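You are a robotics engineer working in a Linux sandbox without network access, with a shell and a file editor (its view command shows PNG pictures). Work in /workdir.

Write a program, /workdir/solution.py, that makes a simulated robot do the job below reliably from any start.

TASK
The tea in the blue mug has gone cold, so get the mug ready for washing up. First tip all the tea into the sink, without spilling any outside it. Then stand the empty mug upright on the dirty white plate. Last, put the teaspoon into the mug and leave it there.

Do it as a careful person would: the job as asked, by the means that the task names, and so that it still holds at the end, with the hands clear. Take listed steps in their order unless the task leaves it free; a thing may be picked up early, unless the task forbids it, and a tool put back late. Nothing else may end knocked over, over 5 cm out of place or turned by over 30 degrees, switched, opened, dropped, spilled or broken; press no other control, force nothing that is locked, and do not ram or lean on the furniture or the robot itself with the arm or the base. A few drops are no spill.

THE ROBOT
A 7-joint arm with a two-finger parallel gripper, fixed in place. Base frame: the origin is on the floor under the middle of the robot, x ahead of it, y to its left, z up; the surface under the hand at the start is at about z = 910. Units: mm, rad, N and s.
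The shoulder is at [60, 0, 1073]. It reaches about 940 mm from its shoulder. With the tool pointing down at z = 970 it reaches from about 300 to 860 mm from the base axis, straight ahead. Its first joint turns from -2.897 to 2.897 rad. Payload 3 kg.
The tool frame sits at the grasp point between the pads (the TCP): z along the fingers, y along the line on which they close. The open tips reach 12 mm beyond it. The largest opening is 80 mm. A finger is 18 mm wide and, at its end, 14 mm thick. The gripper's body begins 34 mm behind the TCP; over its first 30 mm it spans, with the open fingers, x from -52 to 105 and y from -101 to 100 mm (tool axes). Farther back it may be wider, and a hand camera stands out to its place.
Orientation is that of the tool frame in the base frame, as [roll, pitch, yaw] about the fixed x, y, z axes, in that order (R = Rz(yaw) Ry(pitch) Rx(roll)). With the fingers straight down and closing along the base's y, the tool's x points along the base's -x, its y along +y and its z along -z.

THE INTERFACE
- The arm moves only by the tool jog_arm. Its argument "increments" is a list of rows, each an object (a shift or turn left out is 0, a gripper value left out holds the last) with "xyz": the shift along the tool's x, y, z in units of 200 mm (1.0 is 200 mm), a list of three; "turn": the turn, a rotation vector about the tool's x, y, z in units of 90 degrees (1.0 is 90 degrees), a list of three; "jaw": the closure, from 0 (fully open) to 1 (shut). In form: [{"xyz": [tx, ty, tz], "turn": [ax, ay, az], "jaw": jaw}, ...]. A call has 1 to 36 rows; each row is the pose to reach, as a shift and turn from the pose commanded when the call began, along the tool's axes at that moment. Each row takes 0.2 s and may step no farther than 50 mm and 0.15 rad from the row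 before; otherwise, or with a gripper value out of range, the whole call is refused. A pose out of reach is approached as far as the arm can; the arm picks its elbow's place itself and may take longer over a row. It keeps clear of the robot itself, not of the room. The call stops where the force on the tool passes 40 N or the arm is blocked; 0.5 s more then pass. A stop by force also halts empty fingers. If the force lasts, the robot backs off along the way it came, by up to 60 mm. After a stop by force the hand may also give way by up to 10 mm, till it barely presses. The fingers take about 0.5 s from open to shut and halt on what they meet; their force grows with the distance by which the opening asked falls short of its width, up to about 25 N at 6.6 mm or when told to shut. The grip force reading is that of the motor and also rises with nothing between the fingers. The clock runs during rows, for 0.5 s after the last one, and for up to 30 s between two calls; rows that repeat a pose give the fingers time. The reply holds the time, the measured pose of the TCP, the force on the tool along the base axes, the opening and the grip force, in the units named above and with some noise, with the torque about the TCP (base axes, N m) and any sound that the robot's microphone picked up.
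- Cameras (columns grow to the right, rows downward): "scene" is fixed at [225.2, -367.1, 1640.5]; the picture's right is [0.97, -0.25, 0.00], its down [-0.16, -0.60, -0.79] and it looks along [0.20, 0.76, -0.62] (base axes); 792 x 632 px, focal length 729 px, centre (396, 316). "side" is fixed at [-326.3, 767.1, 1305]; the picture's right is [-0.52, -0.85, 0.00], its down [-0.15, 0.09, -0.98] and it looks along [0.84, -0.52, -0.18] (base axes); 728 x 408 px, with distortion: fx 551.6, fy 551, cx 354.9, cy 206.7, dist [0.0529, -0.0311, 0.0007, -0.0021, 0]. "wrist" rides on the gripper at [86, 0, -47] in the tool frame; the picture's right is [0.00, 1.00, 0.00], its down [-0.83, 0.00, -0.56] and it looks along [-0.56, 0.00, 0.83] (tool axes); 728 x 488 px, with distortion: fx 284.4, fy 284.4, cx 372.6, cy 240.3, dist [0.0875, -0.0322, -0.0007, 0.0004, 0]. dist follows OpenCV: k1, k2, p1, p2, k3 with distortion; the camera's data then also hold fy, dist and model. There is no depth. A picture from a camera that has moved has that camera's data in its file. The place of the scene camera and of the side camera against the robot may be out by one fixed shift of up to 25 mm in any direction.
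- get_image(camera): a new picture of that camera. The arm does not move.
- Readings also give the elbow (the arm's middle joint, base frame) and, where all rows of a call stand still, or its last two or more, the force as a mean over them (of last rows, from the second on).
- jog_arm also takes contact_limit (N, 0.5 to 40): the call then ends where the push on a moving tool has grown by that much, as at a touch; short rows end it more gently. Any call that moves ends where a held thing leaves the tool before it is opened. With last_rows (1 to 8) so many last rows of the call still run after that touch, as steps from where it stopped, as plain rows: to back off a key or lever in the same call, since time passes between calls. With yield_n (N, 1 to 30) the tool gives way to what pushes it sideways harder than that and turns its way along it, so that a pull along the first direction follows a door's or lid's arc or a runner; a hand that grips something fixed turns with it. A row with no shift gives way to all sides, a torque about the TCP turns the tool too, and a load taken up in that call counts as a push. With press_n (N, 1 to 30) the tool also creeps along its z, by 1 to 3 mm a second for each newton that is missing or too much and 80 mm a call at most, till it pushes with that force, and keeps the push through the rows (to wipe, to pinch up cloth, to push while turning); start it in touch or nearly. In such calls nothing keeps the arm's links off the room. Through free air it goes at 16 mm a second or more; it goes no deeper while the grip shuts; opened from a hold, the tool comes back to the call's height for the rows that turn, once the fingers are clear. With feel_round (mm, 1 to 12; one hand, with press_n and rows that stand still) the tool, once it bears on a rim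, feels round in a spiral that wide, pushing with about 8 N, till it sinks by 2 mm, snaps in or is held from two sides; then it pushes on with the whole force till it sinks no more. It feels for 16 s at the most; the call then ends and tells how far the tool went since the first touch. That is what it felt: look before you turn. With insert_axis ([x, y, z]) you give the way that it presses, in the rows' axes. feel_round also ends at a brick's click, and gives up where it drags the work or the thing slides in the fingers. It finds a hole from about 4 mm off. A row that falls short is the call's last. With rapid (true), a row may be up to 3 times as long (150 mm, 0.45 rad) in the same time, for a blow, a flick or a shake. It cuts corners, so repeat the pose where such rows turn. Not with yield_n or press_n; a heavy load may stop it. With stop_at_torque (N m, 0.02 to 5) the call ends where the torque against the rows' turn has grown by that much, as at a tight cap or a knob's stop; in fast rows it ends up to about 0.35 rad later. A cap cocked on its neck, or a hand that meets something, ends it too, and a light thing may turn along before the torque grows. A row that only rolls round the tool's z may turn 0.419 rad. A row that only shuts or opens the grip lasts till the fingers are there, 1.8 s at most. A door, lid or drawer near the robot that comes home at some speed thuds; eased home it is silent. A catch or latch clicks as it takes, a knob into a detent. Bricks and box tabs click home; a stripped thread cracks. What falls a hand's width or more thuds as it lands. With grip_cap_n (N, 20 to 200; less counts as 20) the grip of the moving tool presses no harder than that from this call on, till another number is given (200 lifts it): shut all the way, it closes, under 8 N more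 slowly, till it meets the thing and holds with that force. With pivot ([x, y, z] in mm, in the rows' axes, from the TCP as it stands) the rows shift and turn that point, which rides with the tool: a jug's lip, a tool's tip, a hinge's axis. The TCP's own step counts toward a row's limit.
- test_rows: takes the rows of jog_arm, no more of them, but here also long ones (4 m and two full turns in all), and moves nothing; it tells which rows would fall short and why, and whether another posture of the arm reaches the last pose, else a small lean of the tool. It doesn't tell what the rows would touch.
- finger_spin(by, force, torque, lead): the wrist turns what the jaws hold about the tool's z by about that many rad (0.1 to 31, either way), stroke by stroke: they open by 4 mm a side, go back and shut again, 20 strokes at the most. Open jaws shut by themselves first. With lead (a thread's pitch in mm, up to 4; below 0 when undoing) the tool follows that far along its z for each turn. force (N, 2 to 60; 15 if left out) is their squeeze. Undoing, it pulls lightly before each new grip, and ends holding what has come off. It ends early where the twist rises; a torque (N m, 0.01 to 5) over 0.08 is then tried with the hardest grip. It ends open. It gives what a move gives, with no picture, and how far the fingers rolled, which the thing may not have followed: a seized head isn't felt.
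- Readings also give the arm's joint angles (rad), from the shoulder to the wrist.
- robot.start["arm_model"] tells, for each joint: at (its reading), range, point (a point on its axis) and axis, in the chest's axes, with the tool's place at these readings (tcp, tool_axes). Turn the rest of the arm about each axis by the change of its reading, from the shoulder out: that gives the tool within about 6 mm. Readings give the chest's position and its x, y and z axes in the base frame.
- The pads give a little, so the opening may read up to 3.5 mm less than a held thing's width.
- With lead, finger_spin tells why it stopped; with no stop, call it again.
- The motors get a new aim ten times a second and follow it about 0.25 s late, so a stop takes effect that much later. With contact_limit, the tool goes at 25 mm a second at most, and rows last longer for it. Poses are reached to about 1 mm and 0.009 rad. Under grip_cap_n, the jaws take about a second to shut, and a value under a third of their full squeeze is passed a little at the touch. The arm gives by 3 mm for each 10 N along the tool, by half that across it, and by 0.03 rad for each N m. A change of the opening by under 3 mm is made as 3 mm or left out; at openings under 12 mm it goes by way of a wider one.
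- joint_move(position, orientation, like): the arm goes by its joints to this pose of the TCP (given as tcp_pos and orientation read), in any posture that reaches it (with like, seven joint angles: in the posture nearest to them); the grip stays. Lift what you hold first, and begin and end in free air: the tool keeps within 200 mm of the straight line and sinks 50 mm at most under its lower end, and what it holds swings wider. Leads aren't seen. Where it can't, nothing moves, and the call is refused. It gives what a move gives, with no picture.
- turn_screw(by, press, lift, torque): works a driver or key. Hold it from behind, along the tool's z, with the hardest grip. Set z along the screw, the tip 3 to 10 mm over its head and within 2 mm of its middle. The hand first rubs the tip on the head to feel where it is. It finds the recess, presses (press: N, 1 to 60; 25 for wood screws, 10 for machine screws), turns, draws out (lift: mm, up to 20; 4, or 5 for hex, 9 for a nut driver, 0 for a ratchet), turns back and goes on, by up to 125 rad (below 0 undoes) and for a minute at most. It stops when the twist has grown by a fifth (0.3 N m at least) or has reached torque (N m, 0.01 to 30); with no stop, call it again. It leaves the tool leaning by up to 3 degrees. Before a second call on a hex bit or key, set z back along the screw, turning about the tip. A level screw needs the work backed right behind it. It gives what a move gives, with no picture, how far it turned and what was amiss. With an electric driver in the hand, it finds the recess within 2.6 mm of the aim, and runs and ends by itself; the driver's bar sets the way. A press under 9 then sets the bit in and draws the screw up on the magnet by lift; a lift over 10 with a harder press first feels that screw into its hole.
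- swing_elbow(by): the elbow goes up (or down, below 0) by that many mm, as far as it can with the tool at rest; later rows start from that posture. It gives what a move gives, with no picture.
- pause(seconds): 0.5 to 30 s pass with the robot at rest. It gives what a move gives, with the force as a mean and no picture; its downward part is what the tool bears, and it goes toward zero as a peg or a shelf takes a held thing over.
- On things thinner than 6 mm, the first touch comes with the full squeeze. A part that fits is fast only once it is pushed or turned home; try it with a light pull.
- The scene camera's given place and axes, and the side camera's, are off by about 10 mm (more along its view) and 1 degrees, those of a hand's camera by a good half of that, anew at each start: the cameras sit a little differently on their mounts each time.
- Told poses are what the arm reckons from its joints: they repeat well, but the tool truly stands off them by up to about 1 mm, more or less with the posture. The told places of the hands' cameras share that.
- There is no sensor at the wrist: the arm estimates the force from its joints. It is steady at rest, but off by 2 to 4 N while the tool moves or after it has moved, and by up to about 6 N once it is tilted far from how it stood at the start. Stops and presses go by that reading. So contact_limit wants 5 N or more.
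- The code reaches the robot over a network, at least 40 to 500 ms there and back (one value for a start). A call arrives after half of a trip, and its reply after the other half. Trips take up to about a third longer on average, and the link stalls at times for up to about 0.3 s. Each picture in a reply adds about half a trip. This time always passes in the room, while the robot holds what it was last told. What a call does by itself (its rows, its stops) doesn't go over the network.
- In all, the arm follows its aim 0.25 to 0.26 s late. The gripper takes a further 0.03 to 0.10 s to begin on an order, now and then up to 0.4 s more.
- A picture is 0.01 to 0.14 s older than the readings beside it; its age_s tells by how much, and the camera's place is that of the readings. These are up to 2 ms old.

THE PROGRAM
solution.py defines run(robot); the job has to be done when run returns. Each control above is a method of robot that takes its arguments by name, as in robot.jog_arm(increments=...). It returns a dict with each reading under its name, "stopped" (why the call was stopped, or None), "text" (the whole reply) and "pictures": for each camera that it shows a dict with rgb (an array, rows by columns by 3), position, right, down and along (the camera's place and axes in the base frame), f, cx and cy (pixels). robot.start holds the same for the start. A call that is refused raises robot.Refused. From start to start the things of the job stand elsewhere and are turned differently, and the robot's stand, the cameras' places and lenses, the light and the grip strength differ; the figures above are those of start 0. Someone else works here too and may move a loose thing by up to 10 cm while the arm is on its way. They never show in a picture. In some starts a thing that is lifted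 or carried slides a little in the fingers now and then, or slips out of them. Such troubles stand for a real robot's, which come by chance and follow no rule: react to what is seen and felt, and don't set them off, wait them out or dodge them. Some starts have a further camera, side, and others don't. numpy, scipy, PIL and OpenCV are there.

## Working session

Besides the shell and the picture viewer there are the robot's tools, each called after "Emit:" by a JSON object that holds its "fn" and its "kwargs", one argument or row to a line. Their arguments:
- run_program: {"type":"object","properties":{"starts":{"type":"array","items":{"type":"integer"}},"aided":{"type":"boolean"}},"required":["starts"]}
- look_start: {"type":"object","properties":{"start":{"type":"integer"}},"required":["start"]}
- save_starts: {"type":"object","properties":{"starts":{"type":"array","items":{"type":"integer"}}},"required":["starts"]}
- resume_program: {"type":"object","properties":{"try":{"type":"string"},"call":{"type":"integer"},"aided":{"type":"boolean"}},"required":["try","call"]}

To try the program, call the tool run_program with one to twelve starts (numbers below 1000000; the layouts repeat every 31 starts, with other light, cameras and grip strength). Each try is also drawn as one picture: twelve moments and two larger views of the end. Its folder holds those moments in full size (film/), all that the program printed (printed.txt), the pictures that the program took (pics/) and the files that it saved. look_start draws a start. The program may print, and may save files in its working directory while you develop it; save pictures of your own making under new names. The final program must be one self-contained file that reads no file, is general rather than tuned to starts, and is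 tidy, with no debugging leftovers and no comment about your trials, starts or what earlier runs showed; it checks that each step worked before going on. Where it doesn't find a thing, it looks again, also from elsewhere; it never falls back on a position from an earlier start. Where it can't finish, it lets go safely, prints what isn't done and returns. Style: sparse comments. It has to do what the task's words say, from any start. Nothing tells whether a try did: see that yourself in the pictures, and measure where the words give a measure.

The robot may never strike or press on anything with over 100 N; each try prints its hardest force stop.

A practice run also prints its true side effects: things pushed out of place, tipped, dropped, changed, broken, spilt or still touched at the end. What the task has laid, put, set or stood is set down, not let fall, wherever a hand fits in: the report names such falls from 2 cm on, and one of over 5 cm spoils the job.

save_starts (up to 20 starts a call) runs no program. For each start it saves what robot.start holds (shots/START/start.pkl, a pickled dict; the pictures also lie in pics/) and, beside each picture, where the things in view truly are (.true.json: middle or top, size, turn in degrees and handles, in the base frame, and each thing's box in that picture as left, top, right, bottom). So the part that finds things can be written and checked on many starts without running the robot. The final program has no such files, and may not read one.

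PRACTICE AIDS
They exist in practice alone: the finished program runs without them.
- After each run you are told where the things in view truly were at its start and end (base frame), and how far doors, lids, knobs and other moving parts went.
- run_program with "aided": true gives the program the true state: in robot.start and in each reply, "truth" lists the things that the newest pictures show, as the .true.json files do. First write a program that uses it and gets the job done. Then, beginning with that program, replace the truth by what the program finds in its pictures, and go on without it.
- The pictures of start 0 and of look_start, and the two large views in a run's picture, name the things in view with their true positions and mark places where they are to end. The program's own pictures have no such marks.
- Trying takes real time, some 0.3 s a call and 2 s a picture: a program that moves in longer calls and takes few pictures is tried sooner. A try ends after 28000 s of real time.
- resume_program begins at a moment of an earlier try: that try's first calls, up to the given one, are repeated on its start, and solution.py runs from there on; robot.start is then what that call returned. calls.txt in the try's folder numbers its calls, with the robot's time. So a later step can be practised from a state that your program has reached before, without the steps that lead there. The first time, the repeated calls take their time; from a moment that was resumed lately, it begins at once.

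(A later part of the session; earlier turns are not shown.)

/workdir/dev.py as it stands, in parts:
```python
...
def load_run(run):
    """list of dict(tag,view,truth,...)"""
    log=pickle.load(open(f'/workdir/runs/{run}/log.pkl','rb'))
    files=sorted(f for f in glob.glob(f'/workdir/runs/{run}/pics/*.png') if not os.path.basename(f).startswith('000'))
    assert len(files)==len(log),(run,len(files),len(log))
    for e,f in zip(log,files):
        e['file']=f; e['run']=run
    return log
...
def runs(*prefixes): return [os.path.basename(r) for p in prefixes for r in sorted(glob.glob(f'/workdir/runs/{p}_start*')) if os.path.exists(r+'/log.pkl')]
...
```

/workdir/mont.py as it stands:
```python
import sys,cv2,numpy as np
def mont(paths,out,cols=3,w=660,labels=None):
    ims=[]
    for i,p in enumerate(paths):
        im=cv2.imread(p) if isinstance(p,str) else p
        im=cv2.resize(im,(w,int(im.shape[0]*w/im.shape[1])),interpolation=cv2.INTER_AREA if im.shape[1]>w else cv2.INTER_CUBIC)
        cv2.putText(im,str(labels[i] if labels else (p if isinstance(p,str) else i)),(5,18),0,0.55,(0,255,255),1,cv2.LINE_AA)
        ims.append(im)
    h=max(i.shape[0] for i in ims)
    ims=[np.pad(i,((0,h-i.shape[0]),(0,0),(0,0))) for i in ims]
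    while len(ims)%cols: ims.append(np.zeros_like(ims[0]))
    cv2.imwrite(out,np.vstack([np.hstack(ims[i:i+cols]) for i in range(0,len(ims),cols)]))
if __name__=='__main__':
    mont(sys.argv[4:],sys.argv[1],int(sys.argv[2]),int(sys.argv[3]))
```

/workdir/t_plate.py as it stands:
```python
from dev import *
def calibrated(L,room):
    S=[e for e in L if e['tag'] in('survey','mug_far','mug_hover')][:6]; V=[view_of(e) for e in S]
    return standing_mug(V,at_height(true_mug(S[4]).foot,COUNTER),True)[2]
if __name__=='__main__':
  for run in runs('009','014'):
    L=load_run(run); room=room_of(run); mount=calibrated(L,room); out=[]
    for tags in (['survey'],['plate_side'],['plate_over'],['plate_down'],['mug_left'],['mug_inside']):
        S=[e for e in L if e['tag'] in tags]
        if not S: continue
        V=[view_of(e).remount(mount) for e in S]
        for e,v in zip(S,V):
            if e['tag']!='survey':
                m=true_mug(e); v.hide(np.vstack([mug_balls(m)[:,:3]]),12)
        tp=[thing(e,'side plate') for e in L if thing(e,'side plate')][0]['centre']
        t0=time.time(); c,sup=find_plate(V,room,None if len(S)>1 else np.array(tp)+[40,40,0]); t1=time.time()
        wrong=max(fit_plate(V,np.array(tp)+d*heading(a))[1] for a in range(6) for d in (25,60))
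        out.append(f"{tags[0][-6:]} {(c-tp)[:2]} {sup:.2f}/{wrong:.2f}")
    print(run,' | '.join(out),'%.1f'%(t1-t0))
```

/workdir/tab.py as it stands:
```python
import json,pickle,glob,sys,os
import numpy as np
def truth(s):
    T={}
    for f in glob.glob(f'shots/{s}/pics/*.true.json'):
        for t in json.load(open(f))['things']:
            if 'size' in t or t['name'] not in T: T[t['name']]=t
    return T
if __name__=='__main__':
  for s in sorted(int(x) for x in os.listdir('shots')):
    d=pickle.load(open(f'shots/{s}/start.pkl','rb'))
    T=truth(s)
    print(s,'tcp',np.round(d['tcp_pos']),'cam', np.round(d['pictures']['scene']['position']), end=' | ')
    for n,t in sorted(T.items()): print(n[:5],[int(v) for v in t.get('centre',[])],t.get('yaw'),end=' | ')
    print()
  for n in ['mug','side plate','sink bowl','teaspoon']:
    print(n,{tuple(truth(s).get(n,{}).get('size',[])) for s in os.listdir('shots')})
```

```bash
cd /workdir && cat src/d_view.py src/e_sink.py src/f_mug.py
```

```text
# ---------------------------------------------------------------- pictures

class View:
    """A picture with its camera. A wrist picture also knows the tool's pose and hides the fingers."""

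    def __init__(self, picture, tool=None, opening=0.0):
        self.rgb = np.asarray(picture["rgb"], np.float32)
        self.told = np.array(picture["position"], float), np.array([picture[k] for k in ("right", "down", "along")], float)
        self.origin, self.axes = self.told
        self.focal = np.array([picture["f"], picture.get("fy", picture["f"])], float)
        self.centre = np.array([picture["cx"], picture["cy"]], float)
        self.lens = np.array(picture.get("dist", np.zeros(5)), float)
        self.tool, self.opening = tool, opening
        self.open = np.ones(self.rgb.shape[:2], np.float32)
        if tool is not None:
            self.hide_fingers()
        self.make_maps()

    def remount(self, mount):
        """Apply a correction of the camera's mounting: a shift in mm and a turn in degrees, in its own axes."""
        self.origin = self.told[0] + mount[:3] @ self.told[1]
        self.axes = turned(mount[3:] * DEG) @ self.told[1]
        return self

    def make_maps(self):
        smooth = cv2.GaussianBlur(self.rgb, (0, 0), 0.8)
        level = smooth.mean(2)
        plain = (np.ptp(smooth, axis=2) < 0.4 * level) & (level > np.median(level)) & (level < 240)
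        cast = np.median(smooth[plain] / level[plain][:, None], axis=0) if plain.sum() > 500 else np.ones(3)
        red, green, blue = np.moveaxis(smooth / cast, 2, 0).astype(np.float32)
        self.light = np.log(level + 8)
        self.blue = (blue - red) / (blue + red + 10)
        self.red = (red - green) / (red + green + 16)

    def hide(self, points, margin):
        pixels = self.project(points).reshape(-1, 2)
        pixels = pixels[pixels[:, 0] > -1e3]
        if len(pixels) > 2:
            outline = cv2.convexHull(np.round(pixels).astype(np.int32))
            cv2.fillConvexPoly(self.open, outline, 0)
            cv2.polylines(self.open, [outline], True, 0, 2 * margin)

    def hide_fingers(self):
        tcp, axes = self.tool
        half = self.opening / 2
        for sign in (-1, 1):
            tip = grid([-9, 9], sign * (half + np.array([0, 13])), [-8, 12])
            root = grid([-11, 11], sign * (half + np.array([8, 27])), [-38])
            self.hide(tcp + tip @ axes.T, 9)
            self.hide(tcp + np.vstack([tip[:, :, 0].reshape(-1, 3), root.reshape(-1, 3)]) @ axes.T, 9)

    def project(self, points):
        seen = (np.asarray(points, float) - self.origin) @ self.axes.T
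        depth = np.maximum(seen[..., 2], 1e-3)
        x, y = np.clip(seen[..., 0] / depth, -9, 9), np.clip(seen[..., 1] / depth, -9, 9)
        k1, k2, p1, p2, k3 = self.lens
        square = x * x + y * y
        r2 = np.minimum(square, 2.4)
        scale = 1 + r2 * (k1 + r2 * (k2 + r2 * k3))
        bent = np.stack([x * scale + 2 * p1 * x * y + p2 * (r2 + 2 * x * x),
                         y * scale + 2 * p2 * x * y + p1 * (r2 + 2 * y * y)], -1)
        return np.where(((seen[..., 2] > 1) & (square < 9))[..., None], self.centre + self.focal * bent, -1e4)

    def pick(self, image, pixels):
        flat = pixels.reshape(-1, 2).astype(np.float32)
        padded = np.pad(flat, ((0, -len(flat) % 1024), (0, 0))).reshape(-1, 1024, 2)
        values = cv2.remap(image, padded[..., 0], padded[..., 1], cv2.INTER_LINEAR, borderMode=cv2.BORDER_REPLICATE)
        return values.reshape(-1)[:len(flat)].reshape(pixels.shape[:-1])

    def visible(self, pixels):
        inside = ((pixels > 1) & (pixels < np.array(self.open.shape[::-1]) - 2)).all(-1)
        return inside & (self.pick(self.open, pixels) > 0.99)

    def sample(self, image, points):
        """The image's values at these points of the room, and whether each is in sight."""
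        pixels = self.project(points)
        return self.pick(image, pixels), self.visible(pixels)

    def on_level(self, points, z):
        """Where the sight lines through the points meet the height z."""
        sight = points - self.origin
        return self.origin + sight * ((z - self.origin[2]) / np.minimum(sight[..., 2:], -1e-3))


def slope(image, sigma):
    """Gradient per cell, as the last axis."""
    return np.stack([ndimage.gaussian_filter(image, sigma, order=order) for order in ((1, 0), (0, 1))], -1)


# ---------------------------------------------------------------- finding the sink

def kitchen_lines(spacing):
    """Points on the edges of sink and counter: x, y, the axis across the edge and a weight."""
    lines = [(-500, SIDE_WALL, FRONT_EDGE, 1, 1.0), (FLANGE[2], SIDE_WALL, BACK_WALL, 1, 0.4),
             (FRONT_EDGE, BACK_WALL, SIDE_WALL, 0, 0.4)]
    for (x0, y0, x1, y1), corner in ((FLANGE, 20), (BASIN, 45)):
        lines += [(x0 + corner, x1 - corner, y, 1, 1.0) for y in (y0, y1)]
        lines += [(y0 + corner, y1 - corner, x, 0, 1.0) for x in (x0, x1)]
    return np.array([(t, at, axis, weight) if axis else (at, t, axis, weight)
                     for start, end, at, axis, weight in lines for t in np.arange(start, end, spacing)])


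def counter_edges(view, points, cell):
    """Edge strength (0 to 1) and direction of a picture laid onto the counter."""
    light, seen = view.sample(view.light, points)
    seen = ndimage.binary_erosion(seen & (np.linalg.norm(points - view.origin, axis=-1) < 1700), iterations=3)
    gradient = slope(light, 1.0) / cell
    size = np.linalg.norm(gradient, axis=-1)
    return np.minimum(size / 0.012, 1) * seen, np.arctan2(gradient[..., 1], gradient[..., 0])


def guess_room(views):
    """Search all places and turns of the kitchen; each view may be off by a few cells."""
    cell, reach = 8.0, 1400
    ticks = np.arange(-reach, reach, cell / 2)
    edges = [counter_edges(view, grid(ticks, ticks, [COUNTER + 2])[:, :, 0], cell / 2) for view in views]
    size = len(ticks) // 2
    shrink = lambda image: cv2.resize(image.astype(np.float32), (size, size), interpolation=cv2.INTER_AREA)
    bins = np.arange(0, 180, 3) * DEG
    spectra = []
    for strength, direction in edges:
        maps = np.array([shrink(strength * np.exp(12 * (np.cos(2 * (direction - b)) - 1))) for b in bins])
        maps -= 1.5 * maps.mean(0)
        spectra.append(np.fft.rfft2(ndimage.gaussian_filter(maps, (0, 0.8, 0.8)), s=(512, 512)).astype(np.complex64))
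    lines, best = kitchen_lines(cell), (-math.inf, None)
    near = np.linalg.norm(grid(ticks[::2], ticks[::2]), axis=-1) < 1000
    for k in range(2 * len(bins)):
        yaw = k * 3 * DEG
        cells = np.round(lines[:, :2] @ turned([0, 0, yaw])[:2, :2].T / cell).astype(int) % 512
        stencils = np.zeros((2, 512, 512), np.float32)
        np.add.at(stencils, (lines[:, 2].astype(int), *cells.T), lines[:, 3])
        stencils = np.fft.rfft2(stencils).conj()
        total = 0
        for view, spectrum in zip(views, spectra):
            match = np.fft.irfft2(spectrum[k % 60] * stencils[0] + spectrum[(k + 30) % 60] * stencils[1])[:size, :size]
            total = total + 0.2 * match + cv2.dilate(match, np.ones((7, 7) if view.tool is None else (2, 2)))
        total = np.where(near, total, -math.inf)
        i, j = np.unravel_index(total.argmax(), total.shape)
        if total[i, j] > best[0]:
            best = total[i, j], Room(ticks[2 * i] + cell / 4, ticks[2 * j] + cell / 4, yaw)
    return best[1]


def fit_room(views, room, reach=40):
    """Refine the kitchen's place; also gives the share of the sink's outline that shows as an edge."""
    cell, corner = 2.0, np.array([-600, -420])
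    points = room.world(grid(np.arange(-600, 1000, cell), np.arange(-420, 400, cell), [2])[:, :, 0])
    maps = np.zeros((2,) + points.shape[:2], np.float32)
    for view in views:
        strength, direction = counter_edges(view, points, cell)
        maps += [strength * np.cos(direction) ** 8, strength * np.sin(direction) ** 8]
    maps = ndimage.gaussian_filter(maps / len(views), (0, 1.5, 1.5))
    lines = kitchen_lines(10)

    def found(x, y, yaw):
        cells = (lines[:, :2] @ turned([0, 0, yaw])[:2, :2].T + np.stack([x, y], -1)[..., None, :] - corner) / cell
        i, j = np.moveaxis(np.clip(np.round(cells).astype(int), 0, np.array(maps.shape[1:]) - 1), -1, 0)
        return maps[lines[:, 2].astype(int), i, j]

    x, y = np.moveaxis(grid(*[np.arange(-reach, reach + 1, cell)] * 2), -1, 0)
    yaws = np.arange(-1, 1.01, 0.08) * reach * 0.1 * DEG
    scores = np.array([found(x, y, yaw) @ lines[:, 3] for yaw in yaws])
    k, i, j = np.unravel_index(scores.argmax(), scores.shape)
    sink = (np.abs(lines[:, 0]) <= FLANGE[2]) & (lines[:, 1] > FRONT_EDGE) & (lines[:, 1] < BACK_WALL)
    support = np.mean(found(x[i, j], y[i, j], yaws[k])[sink] > 0.2 / len(views))
    return Room(*room.world([x[i, j], y[i, j], 0])[:2], room.yaw + yaws[k]), support


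# ---------------------------------------------------------------- fitting outlines

def edge_steps(view, points, tangents, reach, blue):
    """Search across each edge of an outline: blue must end toward its right, any other contrast may go either way."""
    pixels = view.project(points)
    along = view.project(points + tangents) - pixels
    normals = along[:, ::-1] * [-1, 1] / (np.linalg.norm(along, axis=1, keepdims=True) + 1e-9)
    lines = pixels[:, None] + np.arange(-reach - 1, reach + 1.1, 0.5)[:, None] * normals[:, None]
    values = view.pick(view.blue if blue else view.light, lines)
    steps = values[:, :-4] - values[:, 4:]
    return lines[:, 2:-2], normals, steps / 0.05 if blue else np.abs(steps) / 0.08, view.visible(lines[:, [0, -1]]).all(1)


def edge_support(views, outline, params, blue, reach=2, least=20):
    """Share of the outline in sight that shows as an edge."""
    found = []
    for view in views:
        _, _, steps, seen = edge_steps(view, *outline(params, view)[:2], reach, blue)
        found.append(np.clip(steps.max(1), 0, 1)[seen & outline(params, view)[2]])
    found = np.concatenate(found)
    return found.sum() / max(len(found), least)


def fit_outline(views, outline, start, spread, reaches, blue):
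    """outline(params, view) gives edge points, their tangents and which of them face the camera."""
    params = start = np.array(start, float)
    for reach in reaches:
        targets = []
        for view in views:
            points, tangents, facing = outline(params, view)
            lines, normals, steps, seen = edge_steps(view, points, tangents, reach, blue)
            rows = np.arange(len(steps))
            best = (steps * (1 - 0.5 * np.linspace(-1, 1, steps.shape[1]) ** 2)).argmax(1)
            targets.append((lines[rows, best], normals, np.clip(steps[rows, best] - 0.2, 0, 1) * (seen & facing)))

        def misfit(p):
            parts = [(p - start) / spread]
            for view, (pixels, normals, weights) in zip(views, targets):
                points = outline(p, view)[0]
                off = ((view.project(points) - pixels) * normals).sum(1)
                parts.append(0.5 * weights * off / (1 + (off / (0.4 * reach)) ** 2) ** 0.4)
            return np.concatenate(parts)

        params = least_squares(misfit, params, x_scale=spread, max_nfev=6, diff_step=None).x
    return params


# ---------------------------------------------------------------- finding the mug

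def mug_outline(mug, eye):
    sight = eye - mug.foot
    height = sight @ mug.axis
    near = unit(sight - height * mug.axis)
    side = np.cross(mug.axis, near)
    distance = max(sight @ near, 1.0)
    limit = math.acos(min(MUG_RADIUS / distance, 1))

    def ring(angles, radius, level, sign):
        out = np.outer(np.cos(angles), near) + np.outer(np.sin(angles), side)
        return mug.foot + radius * out + np.outer(level * np.ones(len(angles)), mug.axis), sign * np.cross(mug.axis, out)

    round_, levels = np.arange(-175, 180, 10) * DEG, np.linspace(12, 88, 12)
    from_above = height - MUG_HEIGHT > 0.4 * distance
    parts = [(*ring(round_, DIM[0], MUG_HEIGHT - DIM[1], -1), from_above | (np.abs(round_) < limit)),
             (*ring(round_, DIM[2], MUG_HEIGHT - DIM[3], 1), from_above & (np.abs(round_) > limit + 0.2)),
             (*ring(np.linspace(-0.85, 0.85, 16) * limit, DIM[4], DIM[5], 1), np.full(16, limit > 0.5))]
    for sign in (-1, 1):
        points = ring(np.full(12, sign * limit), DIM[6], levels, 1)[0]
        parts.append((points, np.tile(sign * mug.axis, (12, 1)), np.full(12, limit > 0.5)))
    return [np.concatenate(part) for part in zip(*parts)]

DIM=[38.1,0.5,39.8,1.0,37.5,3.0,38.6]

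def search_mug(views, places):
    """The place where an upright blue wall shows best, with no blue round it or in its opening."""
    wall = grid(np.linspace(-55, 55, 5) * DEG, [MUG_RADIUS], [15, 40, 65, 85]).reshape(-1, 3)
    other = np.vstack([grid([-85 * DEG, 85 * DEG], [52], [20, 50, 80]).reshape(-1, 3),
                       grid([-0.6, 0, 0.6], [56], [0]).reshape(-1, 3), grid([0, 2, 4], [15], [MUG_HEIGHT]).reshape(-1, 3)])
    total, weight = np.zeros(len(places)), np.zeros(len(places))
    for view in views:
        sight = view.origin - places
        toward = np.arctan2(sight[:, 1], sight[:, 0])[:, None]
        means = []
        for angle, radius, level in (wall.T, other.T):
            offsets = np.stack([radius * np.cos(toward + angle), radius * np.sin(toward + angle), level + 0 * toward], -1)
            blue, seen = view.sample(view.blue, places[:, None] + offsets)
            means += [(np.clip(blue / 0.2, 0, 1) * seen).sum(1) / np.maximum(seen.sum(1), 1), seen.mean(1)]
        share = means[1] * np.clip(np.hypot(*sight[:, :2].T) / 40 - 1, 0, 1)
        total, weight = total + share * (means[0] - means[2]), weight + share
    scores = total / (weight + 0.25)
    return places[scores.argmax()], scores.max()


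def standing_mug(views, foot, calibrate=False):
    """Fit an upright mug at the level of foot: its foot, its support and a correction of the camera's mount."""
    def outline(params, view):
        if calibrate:
            view.remount(params[2:])
        return mug_outline(Mug(at_height(params, foot[2]), UP, None), view.origin)

    spread = [30, 30] + [5, 5, 7, 0.6, 0.6, 0.6] * calibrate
    params = fit_outline(views, outline, list(foot[:2]) + [0] * 6 * calibrate, spread, (14, 9, 5, 3, 3), True)
    return at_height(params, foot[2]), edge_support(views, outline, params, True), params[2:]


def find_ear(views, foot):
    """The side of the mug where blue shows beyond its body, or failing that, the side that no view shows."""
    angles = np.arange(0, 360, 4) * DEG
    points = np.array([ear_points(Mug(foot, UP, heading(a))) for a in angles])
    total = np.zeros(len(angles))
    for view in views:
        blue, seen = view.sample(view.blue, points)
        sight = points - view.origin
        beyond = view.origin + sight[:, :, None] * np.linspace(0.4, 2.0, 60)[:, None]
        body = cylinder_distance(beyond.reshape(-1, 3), foot, UP, MUG_RADIUS, MUG_HEIGHT).reshape(beyond.shape[:3]).min(2) < 3
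        total += ((np.clip(blue / 0.2, 0, 1) - 0.35) * (seen & ~body)).sum(1)
    return heading(angles[ndimage.gaussian_filter1d(total, 1.5, mode="wrap").argmax()])
```

```bash
cd /workdir && cat src/g_flat.py src/h_held.py dev.py
```

```text
# ---------------------------------------------------------------- finding plate and spoon

class Floorplan:
    """Pictures laid onto a level over the counter, in cells of 2 mm along the kitchen's axes."""

    def __init__(self, views, room, height, contrast, near=None, reach=230):
        low, high = np.array([BASIN[2] - 30, FRONT_EDGE - 30]), np.array([SIDE_WALL, BACK_WALL])
        if near is not None:
            middle = np.clip(room.local(near)[:2], low, high)
            low, high = np.maximum(low, middle - reach), np.minimum(high, middle + reach)
        points = room.world(grid(*[a + np.arange(2 * int((b - a) / 2)) for a, b in zip(low, high)], [height])[:, :, 0])
        halve = lambda image: (image[::2, ::2] + image[1::2, ::2] + image[::2, 1::2] + image[1::2, 1::2]) / 4
        total, count = 0, 0
        for view in views:
            pixels = view.project(points)
            light = view.pick(view.light, pixels)
            gradient = slope(light, 0.8) @ [1, 1j]
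            size = np.abs(gradient) + 1e-9
            sharp = np.clip(size / contrast - 0.3, 0, 1)
            odd = np.abs(light - (cv2.medianBlur((light * 45).astype(np.uint8), 61) + 0.5) / 45)
            maps = (sharp * (gradient / size) ** 2, 0.6 * sharp + 0.4 * np.clip(odd / 0.2 - 0.25, 0, 1),
                    view.pick(view.blue, pixels) > 0.15, view.pick(view.red, pixels) > 0.12)
            weight = ndimage.binary_erosion(view.visible(pixels), iterations=3) \
                * np.minimum(350 / np.linalg.norm(points - view.origin, axis=-1), 1) ** 4
            total, count = total + np.array([halve(weight * m) for m in maps]), count + halve(weight)
        total /= np.maximum(count, 0.01)
        self.places, self.seen = halve(points) - UP * height, count > 0.01
        # edges: strength times exp(2i * direction); busy: sharp, or unlike what lies round it.
        self.edges, (self.busy, self.blue, self.red) = total[0], total[1:].real

    @staticmethod
    def correlate(image, offsets, weights=1.0):
        """For each cell, the weighted mean of the image at these offsets (mm) from it."""
        cells = np.round(offsets[:, :2] / 2).astype(int)
        half = np.abs(cells).max(0) + 2
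        stencil = np.zeros(2 * half + 1, np.float32)
        np.add.at(stencil, tuple((cells + half).T), weights / len(offsets))
        return cv2.filter2D(image.astype(np.float32), -1, cv2.GaussianBlur(stencil, (0, 0), 0.6), borderType=cv2.BORDER_CONSTANT)

    def match(self, points, tangents):
        across = -(tangents[:, 0] + 1j * tangents[:, 1]) ** 2
        return self.correlate(self.edges.real, points, across.real) + self.correlate(self.edges.imag, points, across.imag)

    @staticmethod
    def peaks(scores, count, apart):
        cells = np.argwhere((scores == ndimage.maximum_filter(scores, apart)) & (scores > 0.05))
        return [tuple(cell) for cell in cells[np.argsort(-scores[tuple(cells.T)])[:count]]]


def plate_outline(centre):
    angles = np.arange(0, 360, 3) * DEG
    out = np.c_[np.cos(angles), np.sin(angles), 0 * angles]
    return centre + PLATE_RADIUS * out + UP * (PLATE_HEIGHT - 1), np.cross(UP, out), np.ones(len(out), bool)


def fit_plate(views, centre):
    outline = lambda params, view: plate_outline(at_height(params, COUNTER))
    params = fit_outline(views, outline, centre[:2], [10, 10], (6, 4, 3), False)
    return at_height(params, COUNTER), edge_support(views, outline, params, False, least=45)


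def find_plate(views, room, near=None):
    """The plate's middle and how well its rim shows. It is a plain ring; a red smear counts for it."""
    plan = Floorplan(views, room, PLATE_HEIGHT - 1, 0.015, near)
    rim, tangents, _ = plate_outline(np.zeros(3))
    scores = plan.match(rim, tangents) - 0.25 * plan.correlate(np.abs(plan.edges), 0.7 * rim)
    scores = scores * (1 + 0.3 * ndimage.maximum_filter(plan.red, 25)) * room.on_counter(plan.places, 50)
    fits = [(*fit_plate(views, plan.places[cell]), scores[cell]) for cell in plan.peaks(scores, 3, 15)]
    return max(fits, key=lambda fit: fit[1] + fit[2], default=(None, 0))[:2]


def spoon_outline(end, axis, face=UP, margin=0.0):
    """Both sides of a spoon whose hollow looks toward face; the first half of the points is the handle's."""
    along = np.r_[np.linspace(2, 90, 20), 117.5 - 22.5 * np.cos(np.linspace(0.15, 3.0, 20))]
    side = np.cross(face, axis)

    def edge(at):
        half, level = (np.interp(at, SPOON_SHAPE[:, 0], SPOON_SHAPE[:, k]) for k in (1, 2))
        middle = end + np.outer(at, axis) + np.outer(level, face)
        return np.stack([middle + np.outer(sign * (half + margin), side) for sign in (-1, 1)], 1).reshape(-1, 3)

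    tangents = edge(along + 1) - edge(along - 1)
    return edge(along), tangents / np.linalg.norm(tangents, axis=1, keepdims=True), np.ones(80, bool)


def find_spoons(views, room, near=None):
    """Places where a spoon may lie, the likeliest first, each with its score."""
    plan = Floorplan(views, room, 8, 0.08, near)
    x, y = np.moveaxis(room.local(plan.places)[..., :2], -1, 0)
    telling = plan.seen & room.on_counter(plan.places, 6) & (np.abs(np.maximum(x - FLANGE[2], FLANGE[1] - y) + 2) > 8)
    telling &= ~ndimage.binary_dilation(ndimage.binary_opening(np.maximum(plan.blue, plan.red) > 0.5, iterations=3), iterations=2)
    busy, plan.edges = (plan.busy - 0.3) * telling, plan.edges * telling

    def contrast(*parts):
        offsets = np.vstack([points for points, _ in parts])
        return plan.correlate(busy, offsets, np.concatenate([[w * len(offsets) / len(p)] * len(p) for p, w in parts]))

    yaws, scores = np.arange(0, 360, 3) * DEG, []
    for yaw in yaws:
        axis = heading(yaw)
        edge, inner, core, outer = (spoon_outline(-70 * axis, axis, margin=m) for m in (0, -2, -8, 10))
        handle = contrast((inner[0][:40], 1), (outer[0][:38], -0.8), (np.outer([-90, -84, -79], axis), -0.2))
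        bowl = contrast((np.vstack([inner[0][48:72], core[0][48:72]]), 0.7), (outer[0][42:], -0.5), (np.outer([79, 84, 90], axis), -0.2))
        bowl += plan.match(edge[0][40:], edge[1][40:])
        scores.append(np.sqrt(np.maximum(handle, 0)) * np.maximum(bowl, 0))
    scores = np.array(scores) * room.on_counter(plan.places)
    found = []
    for cell in plan.peaks(scores.max(0), 4, 31):
        axis = heading(room.yaw + yaws[scores[:, cell[0], cell[1]].argmax()])
        found.append((Spoon(plan.places[cell] - 70 * axis, axis), scores[:, cell[0], cell[1]].max()))
    return found


# ---------------------------------------------------------------- things in the hand, and checks

def in_room(thing, pose):
    """A mug or spoon given in the tool's frame, in the robot's frame."""
    return type(thing)(pose[0] + pose[1] @ thing[0], *(pose[1] @ v for v in thing[1:]))


def in_tool(thing, pose):
    return type(thing)(pose[1].T @ (thing[0] - pose[0]), *(pose[1].T @ v for v in thing[1:]))


def held_mug(view, gripped):
    """The mug in the tool's frame, allowing for a slide and a swivel since it was gripped, and its support."""
    def posed(params):
        slide, shift, swivel, sag = params
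        turn = turned([sag * DEG, swivel * DEG, 0])
        return Mug(turn @ (gripped.foot + [shift, 0, slide]), turn @ gripped.axis, turn @ gripped.ear)

    outline = lambda params, view: mug_outline(in_room(posed(params), view.tool), view.origin)
    starts = [(slide, 0, swivel, 0) for slide in range(0, 42, 3) for swivel in range(-24, 25, 3)]
    start = max(starts, key=lambda params: edge_support([view], outline, params, True, reach=6))
    params = fit_outline([view], outline, start, [5, 2, 4, 2], (12, 7, 4, 3), True)
    return posed(params), edge_support([view], outline, params, True, reach=3)


def outline_matcher(views, sigma):
    """Scores outlines against the sharp edges that all these pictures have in the same place."""
    gradients = np.array([slope(view.light, 0.7) @ [1j, 1] for view in views])
    size = np.abs(gradients) + 1e-9
    edges = np.clip(size.min(0) / 0.04 - 0.25, 0, 1) * ((gradients / size) ** 2).mean(0)
    view = views[-1]
    maps = [cv2.GaussianBlur(part.astype(np.float32), (0, 0), sigma) for part in (edges.real, edges.imag)]

    def score(points, tangents):
        pixels = view.project(points)
        along = (view.project(points + tangents) - pixels) @ [1, 1j]
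        along = along / (np.abs(along) + 1e-9)
        match = -((view.pick(maps[0], pixels) + 1j * view.pick(maps[1], pixels)) * along.conj() ** 2).real
        seen = view.visible(pixels)
        return (match * seen).sum(-1) / np.maximum(seen.sum(-1), 0.6 * seen.shape[-1])

    return score


def held_spoon(views, gripped, along):
    """The spoon in the tool's frame, allowing for a slide, a droop and a roll since it was gripped, and its score."""
    score, (tcp, axes) = outline_matcher(views, 2.0), views[-1].tool
    pivot = gripped.end + along * gripped.axis
    points, tangents, _ = spoon_outline(np.zeros(3), np.array([1.0, 0, 0]))
    points = points - [along, 0, np.interp(along, SPOON_SHAPE[:, 0], SPOON_SHAPE[:, 2])]
    belly = points.copy()
    belly[41::2, 2] -= 0.6 * np.abs(belly[41::2, 1])
    belly[:, 1] = 0
    slides = np.arange(-12, 25, 3)[:, None, None] * np.array([1, 0, 0])
    frame = np.array([gripped.axis, [0, -1, 0], np.cross(gripped.axis, [0, -1, 0])]).T
    best = (-1,)
    for roll, droop, yaw in itertools.product((0, 180, 90, -90), range(-15, 61, 3), np.arange(-7.5, 8, 1.5)):
        on_edge = roll % 180 != 0
        turn = frame @ turned([0, droop * DEG, 0]) @ turned([0, 0, yaw * DEG]) @ turned([roll * DEG, 0, 0]) @ turned([0, 10 * DEG * on_edge, 0])
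        scores = score(tcp + (pivot + ((belly if on_edge else points)[20:] + slides) @ turn.T) @ axes.T, tangents[20:] @ turn.T @ axes.T)
        if scores.max() > best[0]:
            shape = pivot + (points + slides[scores.argmax()]) @ turn.T
            best = scores.max(), shape[:2].mean(0), shape[-2:].mean(0), (roll,droop,yaw,slides[scores.argmax(),0,0])
    return Spoon(best[1], unit(best[2] - best[1])), best[0], best[3]
import glob,pickle,json,os,time,sys
exec(''.join(open(f).read() for f in sorted(glob.glob('/workdir/src/[a-h]_*.py'))))
from tab import truth
from mont import mont
np.set_printoptions(precision=1,suppress=True,linewidth=170)
def start_views(s):
    d=pickle.load(open(f'/workdir/shots/{s}/start.pkl','rb'))
    tool=(np.array(d['tcp_pos']),Rotation.from_euler('xyz',d['orientation']).as_matrix())
    return {k:View(p,tool if k=='wrist' else None,d['width']) for k,p in d['pictures'].items()}
def true_room(s):
    t=truth(s)['sink bowl']; return Room(t['centre'][0],t['centre'][1],t['yaw']*DEG)
def load_run(run):
    """list of dict(tag,view,truth,...)"""
    log=pickle.load(open(f'/workdir/runs/{run}/log.pkl','rb'))
    files=sorted(f for f in glob.glob(f'/workdir/runs/{run}/pics/*.png') if not os.path.basename(f).startswith('000'))
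    assert len(files)==len(log),(run,len(files),len(log))
    for e,f in zip(log,files):
        e['file']=f; e['run']=run
    return log
def view_of(e):
    p=json.load(open(e['file'][:-4]+'.json')); p['rgb']=cv2.imread(e['file'])[:,:,::-1]
    return View(p,e['tool'] if e['cam']=='wrist' else None,e['width'])
def room_of(run): return true_room(int(run.split('start')[1])%31)
def thing(e,name):
    room=room_of(e['run'])
    for t in e['truth'] or []:
        if t['name']==name and (name!='mug' or room.local(t['centre'])[0]>-260): return t
def runs(*prefixes): return [os.path.basename(r) for p in prefixes for r in sorted(glob.glob(f'/workdir/runs/{p}_start*')) if os.path.exists(r+'/log.pkl')]
def true_mug(e):
    m=thing(e,'mug')
    if not m: return None
    u=heading(m['yaw']*DEG); return Mug(np.array(m['centre'])-19*u-UP*47.4,UP,u)
```

```bash
cd /workdir && cat aided1.py
```

```text
import pickle
GRIP_DEPTH=29.0
class Job:
    def __init__(s,robot):
        s.robot=robot; s.arm=Arm(robot); s.log=[]; s.T={}; s.note(robot.start)
    def note(s,r):
        for t in r.get('truth',[]):
            if t['name']=='mug' and 'mug' in s.T and s.arm.room is not None and s.arm.room.local(t['centre'])[0]<-260: continue
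            s.T[t['name']]=t
    def look(s,tag,cam='wrist'):
        r=s.robot.get_image(camera=cam); s.note(r)
        s.log.append(dict(tag=tag,cam=cam,tool=s.arm.pose,width=s.arm.width,truth=r.get('truth'),clock=s.arm.reply['clock']))
        pickle.dump(s.log,open('log.pkl','wb'))
        return View(r['pictures'][cam],s.arm.pose if cam=='wrist' else None,s.arm.width)
    def say(s,tag,name=None):
        r=s.arm.reply; t=s.T.get(name)
        if r['stopped'] and 'as was asked' not in r['stopped']: print(tag,r['stopped'][:60])
        if t is None: return
        p=np.round(s.arm.axes.T@(np.array(t['centre'])-s.arm.tcp))
        if tag=='shut': s.ref=p; print('shut',name,'w',r['width'],r['gripper_force'],'tilt',t['tilt'],p); return
        if tag in('left','away',''): print(tag,name,t['centre'],t['tilt']); return
        if np.abs(p-s.ref).max()>2.5: print('  SLID',tag,name,'t',r['clock'],'w',r['width'],'by',p-s.ref,'tilt',t['tilt'],'z',t['centre'][2]); s.ref=p
    def mug(s):
        m=s.T['mug']; u=heading(m['yaw']*DEG); return Mug(at_height(np.array(m['centre'])-19*u,m['foot_top_z'][0]),UP,u)
    def spoon(s):
        m=s.T['teaspoon']; u=heading(m['yaw']*DEG); return Spoon(at_height(np.array(m['centre'])-70*u,915),u)
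    def plate(s): return at_height(s.T['side plate']['centre'],COUNTER)
    def go(s,goal,step=42,turn=0.13,**shape):
        p=s.arm.route(goal,**shape)
        if p is None: raise Failure('no route')
        if not s.arm.move(p.legs,step,turn): s.say('STOPPED')
    def roll(s,pose):
        a=s.arm; lo,hi=a.chain.low[6],a.chain.high[6]
        q=(bearing(pose[0])+math.pi-yaw_and_lean(pose[1])[0]-lo+0.28)%(2*math.pi)+lo-0.28
        return q
    def main(s):
        a=s.arm; st=s.robot.start
        room=a.room=guess_room([View(st['pictures']['scene']),View(st['pictures']['wrist'],a.pose,a.width)])
        views=[]
        for (x,y,z,look) in [(170,-220,300,115),(170,-90,250,20),(380,-190,300,85),(590,-220,270,105)]:
            s.go((room.world([x,y,z]),pointing_down(room.yaw+(look+180)*DEG))); views.append(s.look('survey'))
            if len(views)==1: room,sup=fit_room(views,room,60); a.room=room
        pts=[grid(np.arange(-a_,a_+1,10)+x,np.arange(-b_,b_+1,10)+y,np.arange(5,h,10)).reshape(-1,3) for x,y,a_,b_,h in [(469,117,125,25,40),(459,223,45,25,225),(629,183,38,38,112),(809,3,45,40,200),(788,-245,70,70,110)]]
        room.clutter=cKDTree(room.world(np.vstack(pts)))
        room.mug,room.plate,room.spoon=s.mug(),s.plate(),s.spoon()
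        a.grip(36)
        for attempt in range(4):
            mug=room.mug=s.mug(); opts=[]
            for yaw in np.arange(36)*10*DEG:
                ax=pointing_down(yaw); ear=bearing(ax.T@mug.ear)%(2*math.pi)/DEG
                if not(140<ear<190 or ear>285 or ear<40): continue
                pose=(mug.foot+37*ax[:,1]+UP*(MUG_HEIGHT-GRIP_DEPTH),ax)
                room.mug=None; c=a.clearance([pose,shifted(pose,UP*55)]); room.mug=mug
                if c>8: opts.append((abs(s.roll(pose)-0.3)+(0.8 if ear>330 or ear<40 else 0),pose))
            pose=min(opts,key=lambda o:o[0])[1]
            s.go((mug.foot+UP*185+ax[:,0]*0-pose[1][:,0]*10,pose[1])); s.look('mug_far')
            if gap(s.mug().foot,mug.foot)>4: print('MOVED mug far',s.mug().foot-mug.foot); continue
            s.go(shifted(pose,UP*62)); s.look('mug_hover')
            if gap(s.mug().foot,mug.foot)>4: print('MOVED mug hover',s.mug().foot-mug.foot); continue
            a.move([straight(a.pose,pose)],step=8,contact_limit=8); s.look('mug_at')
            if gap(s.mug().foot,mug.foot)>6: print('MOVED mug at',s.mug().foot-mug.foot); a.shift(UP*62); continue
            break
        a.grip(0); s.look('mug_shut'); s.say('shut','mug')
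        held=Mug(np.array([0,-37,MUG_HEIGHT-GRIP_DEPTH]),-UP,a.axes.T@mug.ear); a.load=mug_balls(held); room.mug=None
        a.shift(UP*25,step=10); s.look('mug_lift'); s.say('lift','mug')
        if a.width<2: return
        l=np.array([-math.sin(35*DEG),-math.cos(35*DEG),0]); lip=held.foot+held.axis*MUG_HEIGHT+MUG_RADIUS*l
        for d,px,py in ((205,100,-90),(190,100,-110),(190,70,-110)):
            d=room.yaw+d*DEG; R0=pointing_down(d+math.pi+bearing(l))
            def tilt(th,d=d,R0=R0,px=px,py=py):
                R=turned(np.cross(-UP,heading(d))*th)@R0
                return room.world([px,py,np.interp(th/DEG,[0,30,60,80,105],[120,85,50,55,95])])-R@lip,R
            p=a.route(tilt(0)); p2=a.extend(p,lambda u:tilt(u*105*DEG))
            if p2 and p2.clearance>8: break
        else: print('NO POUR'); return
        for leg in p.legs:
            n=1+int(np.linalg.norm(leg(1)[0]-leg(0)[0])/90)
            for k in range(n):
                a.move([lambda u:leg((k+u)/n)],24,0.1); s.look('mug_over'); s.say('over','mug')
                if a.width<2: return
        if a.width<2: return
        for t0,t1,rate in ((0,70,0.06),(70,105,0.06)):
            a.move([lambda u:tilt((t0+u*(t1-t0))*DEG)],20,rate); s.look(f'pour{t1}'); s.say(f'pour{t1}','mug')
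        a.wait(2); s.look('poured'); s.say('poured','mug')
        if a.width<2: return
        a.move([lambda u:tilt((1-u)*105*DEG)]); s.look('mug_back'); s.say('back','mug')
        for attempt in range(4):
            plate=room.plate=s.plate(); sp=room.spoon; opts=[]
            for yaw in np.arange(36)*10*DEG:
                ax=pointing_down(yaw); pose=(plate+UP*PLATE_FLOOR-ax@held.foot,ax); ear=ax@held.ear
                cost=abs(s.roll(pose)+0.3)*0.5+max(0,ear@unit(at_height(sp.end+36*sp.axis-plate,0)))*2+max(0,-ear@unit(at_height(plate,0)))*2
                if a.clearance([pose,shifted(pose,UP*40)],touch=('plate','counter'))>8: opts.append((cost,pose))
            pose=min(opts,key=lambda o:o[0])[1]
            s.go(shifted(pose,UP*45-pose[1][:,1]*75-pose[1][:,0]*30),step=32); s.look('plate_side'); s.say('side','mug')
            if a.width<2: return
            if gap(s.plate(),plate)>4: print('MOVED plate side',s.plate()-plate); continue
            s.go(shifted(pose,UP*25),step=25); s.look('plate_over'); s.say('overplate','mug')
            if gap(s.plate(),plate)>4: print('MOVED plate over',s.plate()-plate); continue
            a.shift(UP*-35,step=5,contact_limit=6); s.look('plate_down'); s.say('down','mug')
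            if gap(s.plate(),plate)>4: print('MOVED plate down',s.plate()-plate); a.shift(UP*30); continue
            break
        a.grip(36); a.load=np.empty((0,4)); a.shift(UP*62,step=20); s.look('mug_left'); s.say('left','mug'); mug=room.mug=s.mug()
        ax=a.axes@turned([0,25*DEG,0])
        p=a.route((mug.foot+UP*235-ax@[86,0,-47]+unit(at_height(ax[:,0],0))*20,ax))
        if p: a.move(p.legs); s.look('mug_inside')
        for attempt in range(5):
            sp=room.spoon=s.spoon(); opts=[]
            for along,pitch,skew in itertools.product((42,34,52),(40,25,10),(0,15,-15,30,-30,45,-45)):
                ax=pointing_down(bearing(sp.axis)+skew*DEG,pitch*DEG); pose=(at_height(sp.end+along*sp.axis,COUNTER+15),ax)
                c=a.clearance([pose,shifted(pose,UP*20),shifted(pose,UP*40)],touch=('counter','spoon'),opening=36)
                if c>4: opts.append((abs(skew)/15+3*(skew!=0)+(40-pitch)/20+abs(along-42)/16+max(0,12-c)/3,pose,c,along,pitch,skew))
            opts.sort(key=lambda o:o[0]); p=None
            for _,pose,c,along,pitch,skew in opts:
                for h in (110,70,40):
                    p=a.route(shifted(pose,UP*h)); p2=a.direct(p,pose,touch=('counter','spoon'))
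                    if p2 and p2.clearance>3: break
                else: continue
                break
            else: print('NO SPOON GRIP',len(opts)); return
            print('spoon grip',round(c),along,pitch,skew,h,round(p2.slack,2))
            a.move(p.legs); s.look('spoon_far')
            if gap(s.spoon().end,sp.end)>4: print('MOVED spoon far',s.spoon().end-sp.end); continue
            a.move([straight(a.pose,shifted(pose,UP*30))]); s.look('spoon_hover')
            if gap(s.spoon().end,sp.end)>4: print('MOVED spoon hover',s.spoon().end-sp.end); continue
            a.shift(UP*-36,step=5,contact_limit=6); a.shift(UP*1); s.look('spoon_at')
            if gap(s.spoon().end,sp.end)>4: print('MOVED spoon at',s.spoon().end-sp.end); a.shift(UP*50); continue
            a.grip(0); s.look('spoon_shut'); s.say('shut','teaspoon')
            u=unit(at_height(a.axes[:,0],0)); held=Spoon(a.axes.T@(at_height(a.tcp-along*u,914)-a.tcp),a.axes.T@u)
            a.shift(UP*40,step=15); s.look('spoon_lift'); s.say('lift','teaspoon')
            if a.width>0.6: break
            a.grip(36)
        a.load=spoon_balls(held); room.spoon=None; tip=held.end+held.axis*SPOON_LENGTH
        for attempt in range(3):
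            mug=room.mug=s.mug(); opts=[]
            for yaw,lean in itertools.product(np.arange(24)*15*DEG,(20,)):
                ax=pointing_down(yaw,(pitch+lean-90)*DEG); h=heading(yaw)
                top=(mug.foot+UP*(MUG_HEIGHT+18)-ax@tip,ax); low=(mug.foot+h*12+UP*(MUG_FLOOR+4)-ax@tip,ax)
                c=a.clearance([top,low],touch=('mug','plate','counter'))
                if c>4: opts.append((abs(wrap(yaw-bearing(-mug.foot)))+max(0,12-c)/5,top,low,h,c))
            opts.sort(key=lambda o:o[0])
            for _,top,low,h,c in opts:
                p=a.route(shifted(top,h*55)); p2=a.direct(a.direct(p,top),low,touch=('mug','plate','counter'))
                if p2 and p2.clearance>3: break
            else: print('NO INSERT',len(opts)); return
            a.move(p.legs,32); s.look('ins_back'); s.say('back','teaspoon')
            if a.width<0.6: return
            if gap(s.mug().foot,mug.foot)>4: print('MOVED mug ins',s.mug().foot-mug.foot); continue
            a.move([straight(a.pose,top)],25); s.look('ins_top'); s.say('top','teaspoon')
            if gap(s.mug().foot,mug.foot)>4: print('MOVED mug ins top',s.mug().foot-mug.foot); continue
            a.move([straight(a.pose,low)],8,contact_limit=7); s.look('ins_low'); s.say('low','teaspoon'); break
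        a.grip(24); a.load=np.empty((0,4)); s.look('ins_open')
        a.shift(-a.axes[:,2]*60,step=15); s.look('ins_away'); s.say('away','teaspoon'); s.say('','mug')
        ax=pointing_down(bearing(h)); p=a.route((mug.foot+UP*190,ax))
        if p: a.move(p.legs); s.look('final')
def run(robot):
    Job(robot).main()
```

```bash
cd /workdir && cat mont.py tab.py t_held.py; ls runs; ls runs/014_start9 runs/014_start9/pics | head -80
```

```text
import sys,cv2,numpy as np
def mont(paths,out,cols=3,w=660,labels=None):
    ims=[]
    for i,p in enumerate(paths):
        im=cv2.imread(p) if isinstance(p,str) else p
        im=cv2.resize(im,(w,int(im.shape[0]*w/im.shape[1])),interpolation=cv2.INTER_AREA if im.shape[1]>w else cv2.INTER_CUBIC)
        cv2.putText(im,str(labels[i] if labels else (p if isinstance(p,str) else i)),(5,18),0,0.55,(0,255,255),1,cv2.LINE_AA)
        ims.append(im)
    h=max(i.shape[0] for i in ims)
    ims=[np.pad(i,((0,h-i.shape[0]),(0,0),(0,0))) for i in ims]
    while len(ims)%cols: ims.append(np.zeros_like(ims[0]))
    cv2.imwrite(out,np.vstack([np.hstack(ims[i:i+cols]) for i in range(0,len(ims),cols)]))
if __name__=='__main__':
    mont(sys.argv[4:],sys.argv[1],int(sys.argv[2]),int(sys.argv[3]))
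import json,pickle,glob,sys,os
import numpy as np
def truth(s):
    T={}
    for f in glob.glob(f'shots/{s}/pics/*.true.json'):
        for t in json.load(open(f))['things']:
            if 'size' in t or t['name'] not in T: T[t['name']]=t
    return T
if __name__=='__main__':
  for s in sorted(int(x) for x in os.listdir('shots')):
    d=pickle.load(open(f'shots/{s}/start.pkl','rb'))
    T=truth(s)
    print(s,'tcp',np.round(d['tcp_pos']),'cam', np.round(d['pictures']['scene']['position']), end=' | ')
    for n,t in sorted(T.items()): print(n[:5],[int(v) for v in t.get('centre',[])],t.get('yaw'),end=' | ')
    print()
  for n in ['mug','side plate','sink bowl','teaspoon']:
    print(n,{tuple(truth(s).get(n,{}).get('size',[])) for s in os.listdir('shots')})
from dev import *
from t_plate import calibrated
for run in runs('009','014'):
    L=load_run(run); room=room_of(run); mount=calibrated(L,room); out=[]
    sh=[e for e in L if e['tag']=='mug_shut'][0]; g=in_tool(true_mug(sh),sh['tool']); g=g._replace(foot=np.array([0,-36.5,sh['tool'][0][2]-910]))
    for e in L:
        if e['tag'] in('mug_lift','pour70','poured','mug_back','plate_over') or (e['tag']=='mug_over' and len(out)<2):
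            t0=time.time(); m,sup=held_mug(view_of(e).remount(mount),g); t1=time.time()
            out.append(f"{m.foot[2]-g.foot[2]:.0f} {m.axis[0]/DEG:.0f} {m.axis[1]/DEG:.0f} {sup:.2f}")
    print(run,' | '.join(out),'%.1f'%(t1-t0)); out=[]
    for i,e in enumerate(L):
        if e['tag']=='spoon_shut':
            t=thing(e,'teaspoon'); u=unit(at_height(e['tool'][1][:,0],0)); along=70-(np.array(t['centre'])-e['tool'][0])@u
            g=in_tool(Spoon(at_height(e['tool'][0]-along*u,915.5),u),e['tool'])
        if e['tag'] in('spoon_lift','ins_back','ins_top') and e['width']>0.6 and e['width']<12:
            for S in [[e]]+[[L[i-1],e]]*(e['tag']=='ins_top'):
                t0=time.time(); sp,sc,p=held_spoon([view_of(x).remount(mount) for x in S],g,along); t1=time.time()
                t=thing(e,'teaspoon'); c=e['tool'][1].T@(np.array(t['centre'])-e['tool'][0])
                out.append(f"{e['tag'][-4:]}{len(S)} {sc:.2f} {[float(x) for x in p]} {np.round(sp.end+70*sp.axis-c)}")
    if out: print('     ',' | '.join(out),'%.1f'%(t1-t0))
003_start0
004_start0
005_start0
006_start0
007_start13
008_start1
008_start3
009_start2
009_start4
009_start5
009_start6
010_start4
011_start4
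012_start4
013_start2
014_start10
014_start11
014_start12
014_start14
014_start15
014_start7
014_start8
014_start9
runs/014_start9:
calls.txt
film
film.png
log.pkl
pics
printed.txt
solution.py

runs/014_start9/pics:
000_scene.json
000_scene.png
000_side.json
000_side.png
000_wrist.json
000_wrist.png
003_wrist.json
003_wrist.png
006_wrist.json
006_wrist.png
008_wrist.json
008_wrist.png
011_wrist.json
011_wrist.png
015_wrist.json
015_wrist.png
017_wrist.json
017_wrist.png
020_wrist.json
020_wrist.png
022_wrist.json
022_wrist.png
024_wrist.json
024_wrist.png
027_wrist.json
027_wrist.png
029_wrist.json
029_wrist.png
031_wrist.json
031_wrist.png
034_wrist.json
034_wrist.png
037_wrist.json
037_wrist.png
039_wrist.json
039_wrist.png
042_wrist.json
042_wrist.png
045_wrist.json
045_wrist.png
048_wrist.json
048_wrist.png
050_wrist.json
050_wrist.png
053_wrist.json
053_wrist.png
056_wrist.json
056_wrist.png
059_wrist.json
059_wrist.png
064_wrist.json
064_wrist.png
066_wrist.json
066_wrist.png
068_wrist.json
068_wrist.png
071_wrist.json
071_wrist.png
074_wrist.json
074_wrist.png
077_wrist.json
077_wrist.png
079_wrist.json
079_wrist.png
083_wrist.json
083_wrist.png
085_wrist.json
085_wrist.png
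089_wrist.json
089_wrist.png
```

View /workdir/start0/pics/000_scene.png

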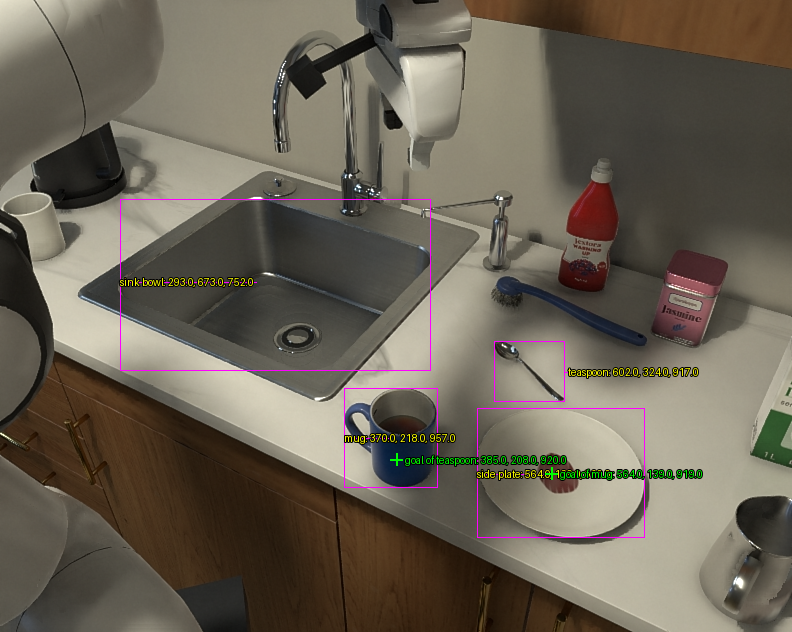

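```bash
cd /workdir && cat > /tmp/m1.py <<'E'
import sys; sys.path.insert(0,'/workdir')
from dev import *
fs=[];lb=[]
for run in runs('009','014'):
    L=load_run(run)
    for tag in sys.argv[2].split(','):
        es=[e for e in L if e['tag']==tag]
        if es: fs.append(es[-1]['file']); lb.append(f"{run[4:]} {tag} w{es[-1]['width']}")
mont(fs[:int(sys.argv[5]) if len(sys.argv)>5 else 99],sys.argv[1],int(sys.argv[3]),int(sys.argv[4]),lb)
E
python /tmp/m1.py v/a1.png ins_back,ins_top,final 3 560 12; python /tmp/m1.py v/a2.png mug_inside 3 560
```

```text
(no output)
```

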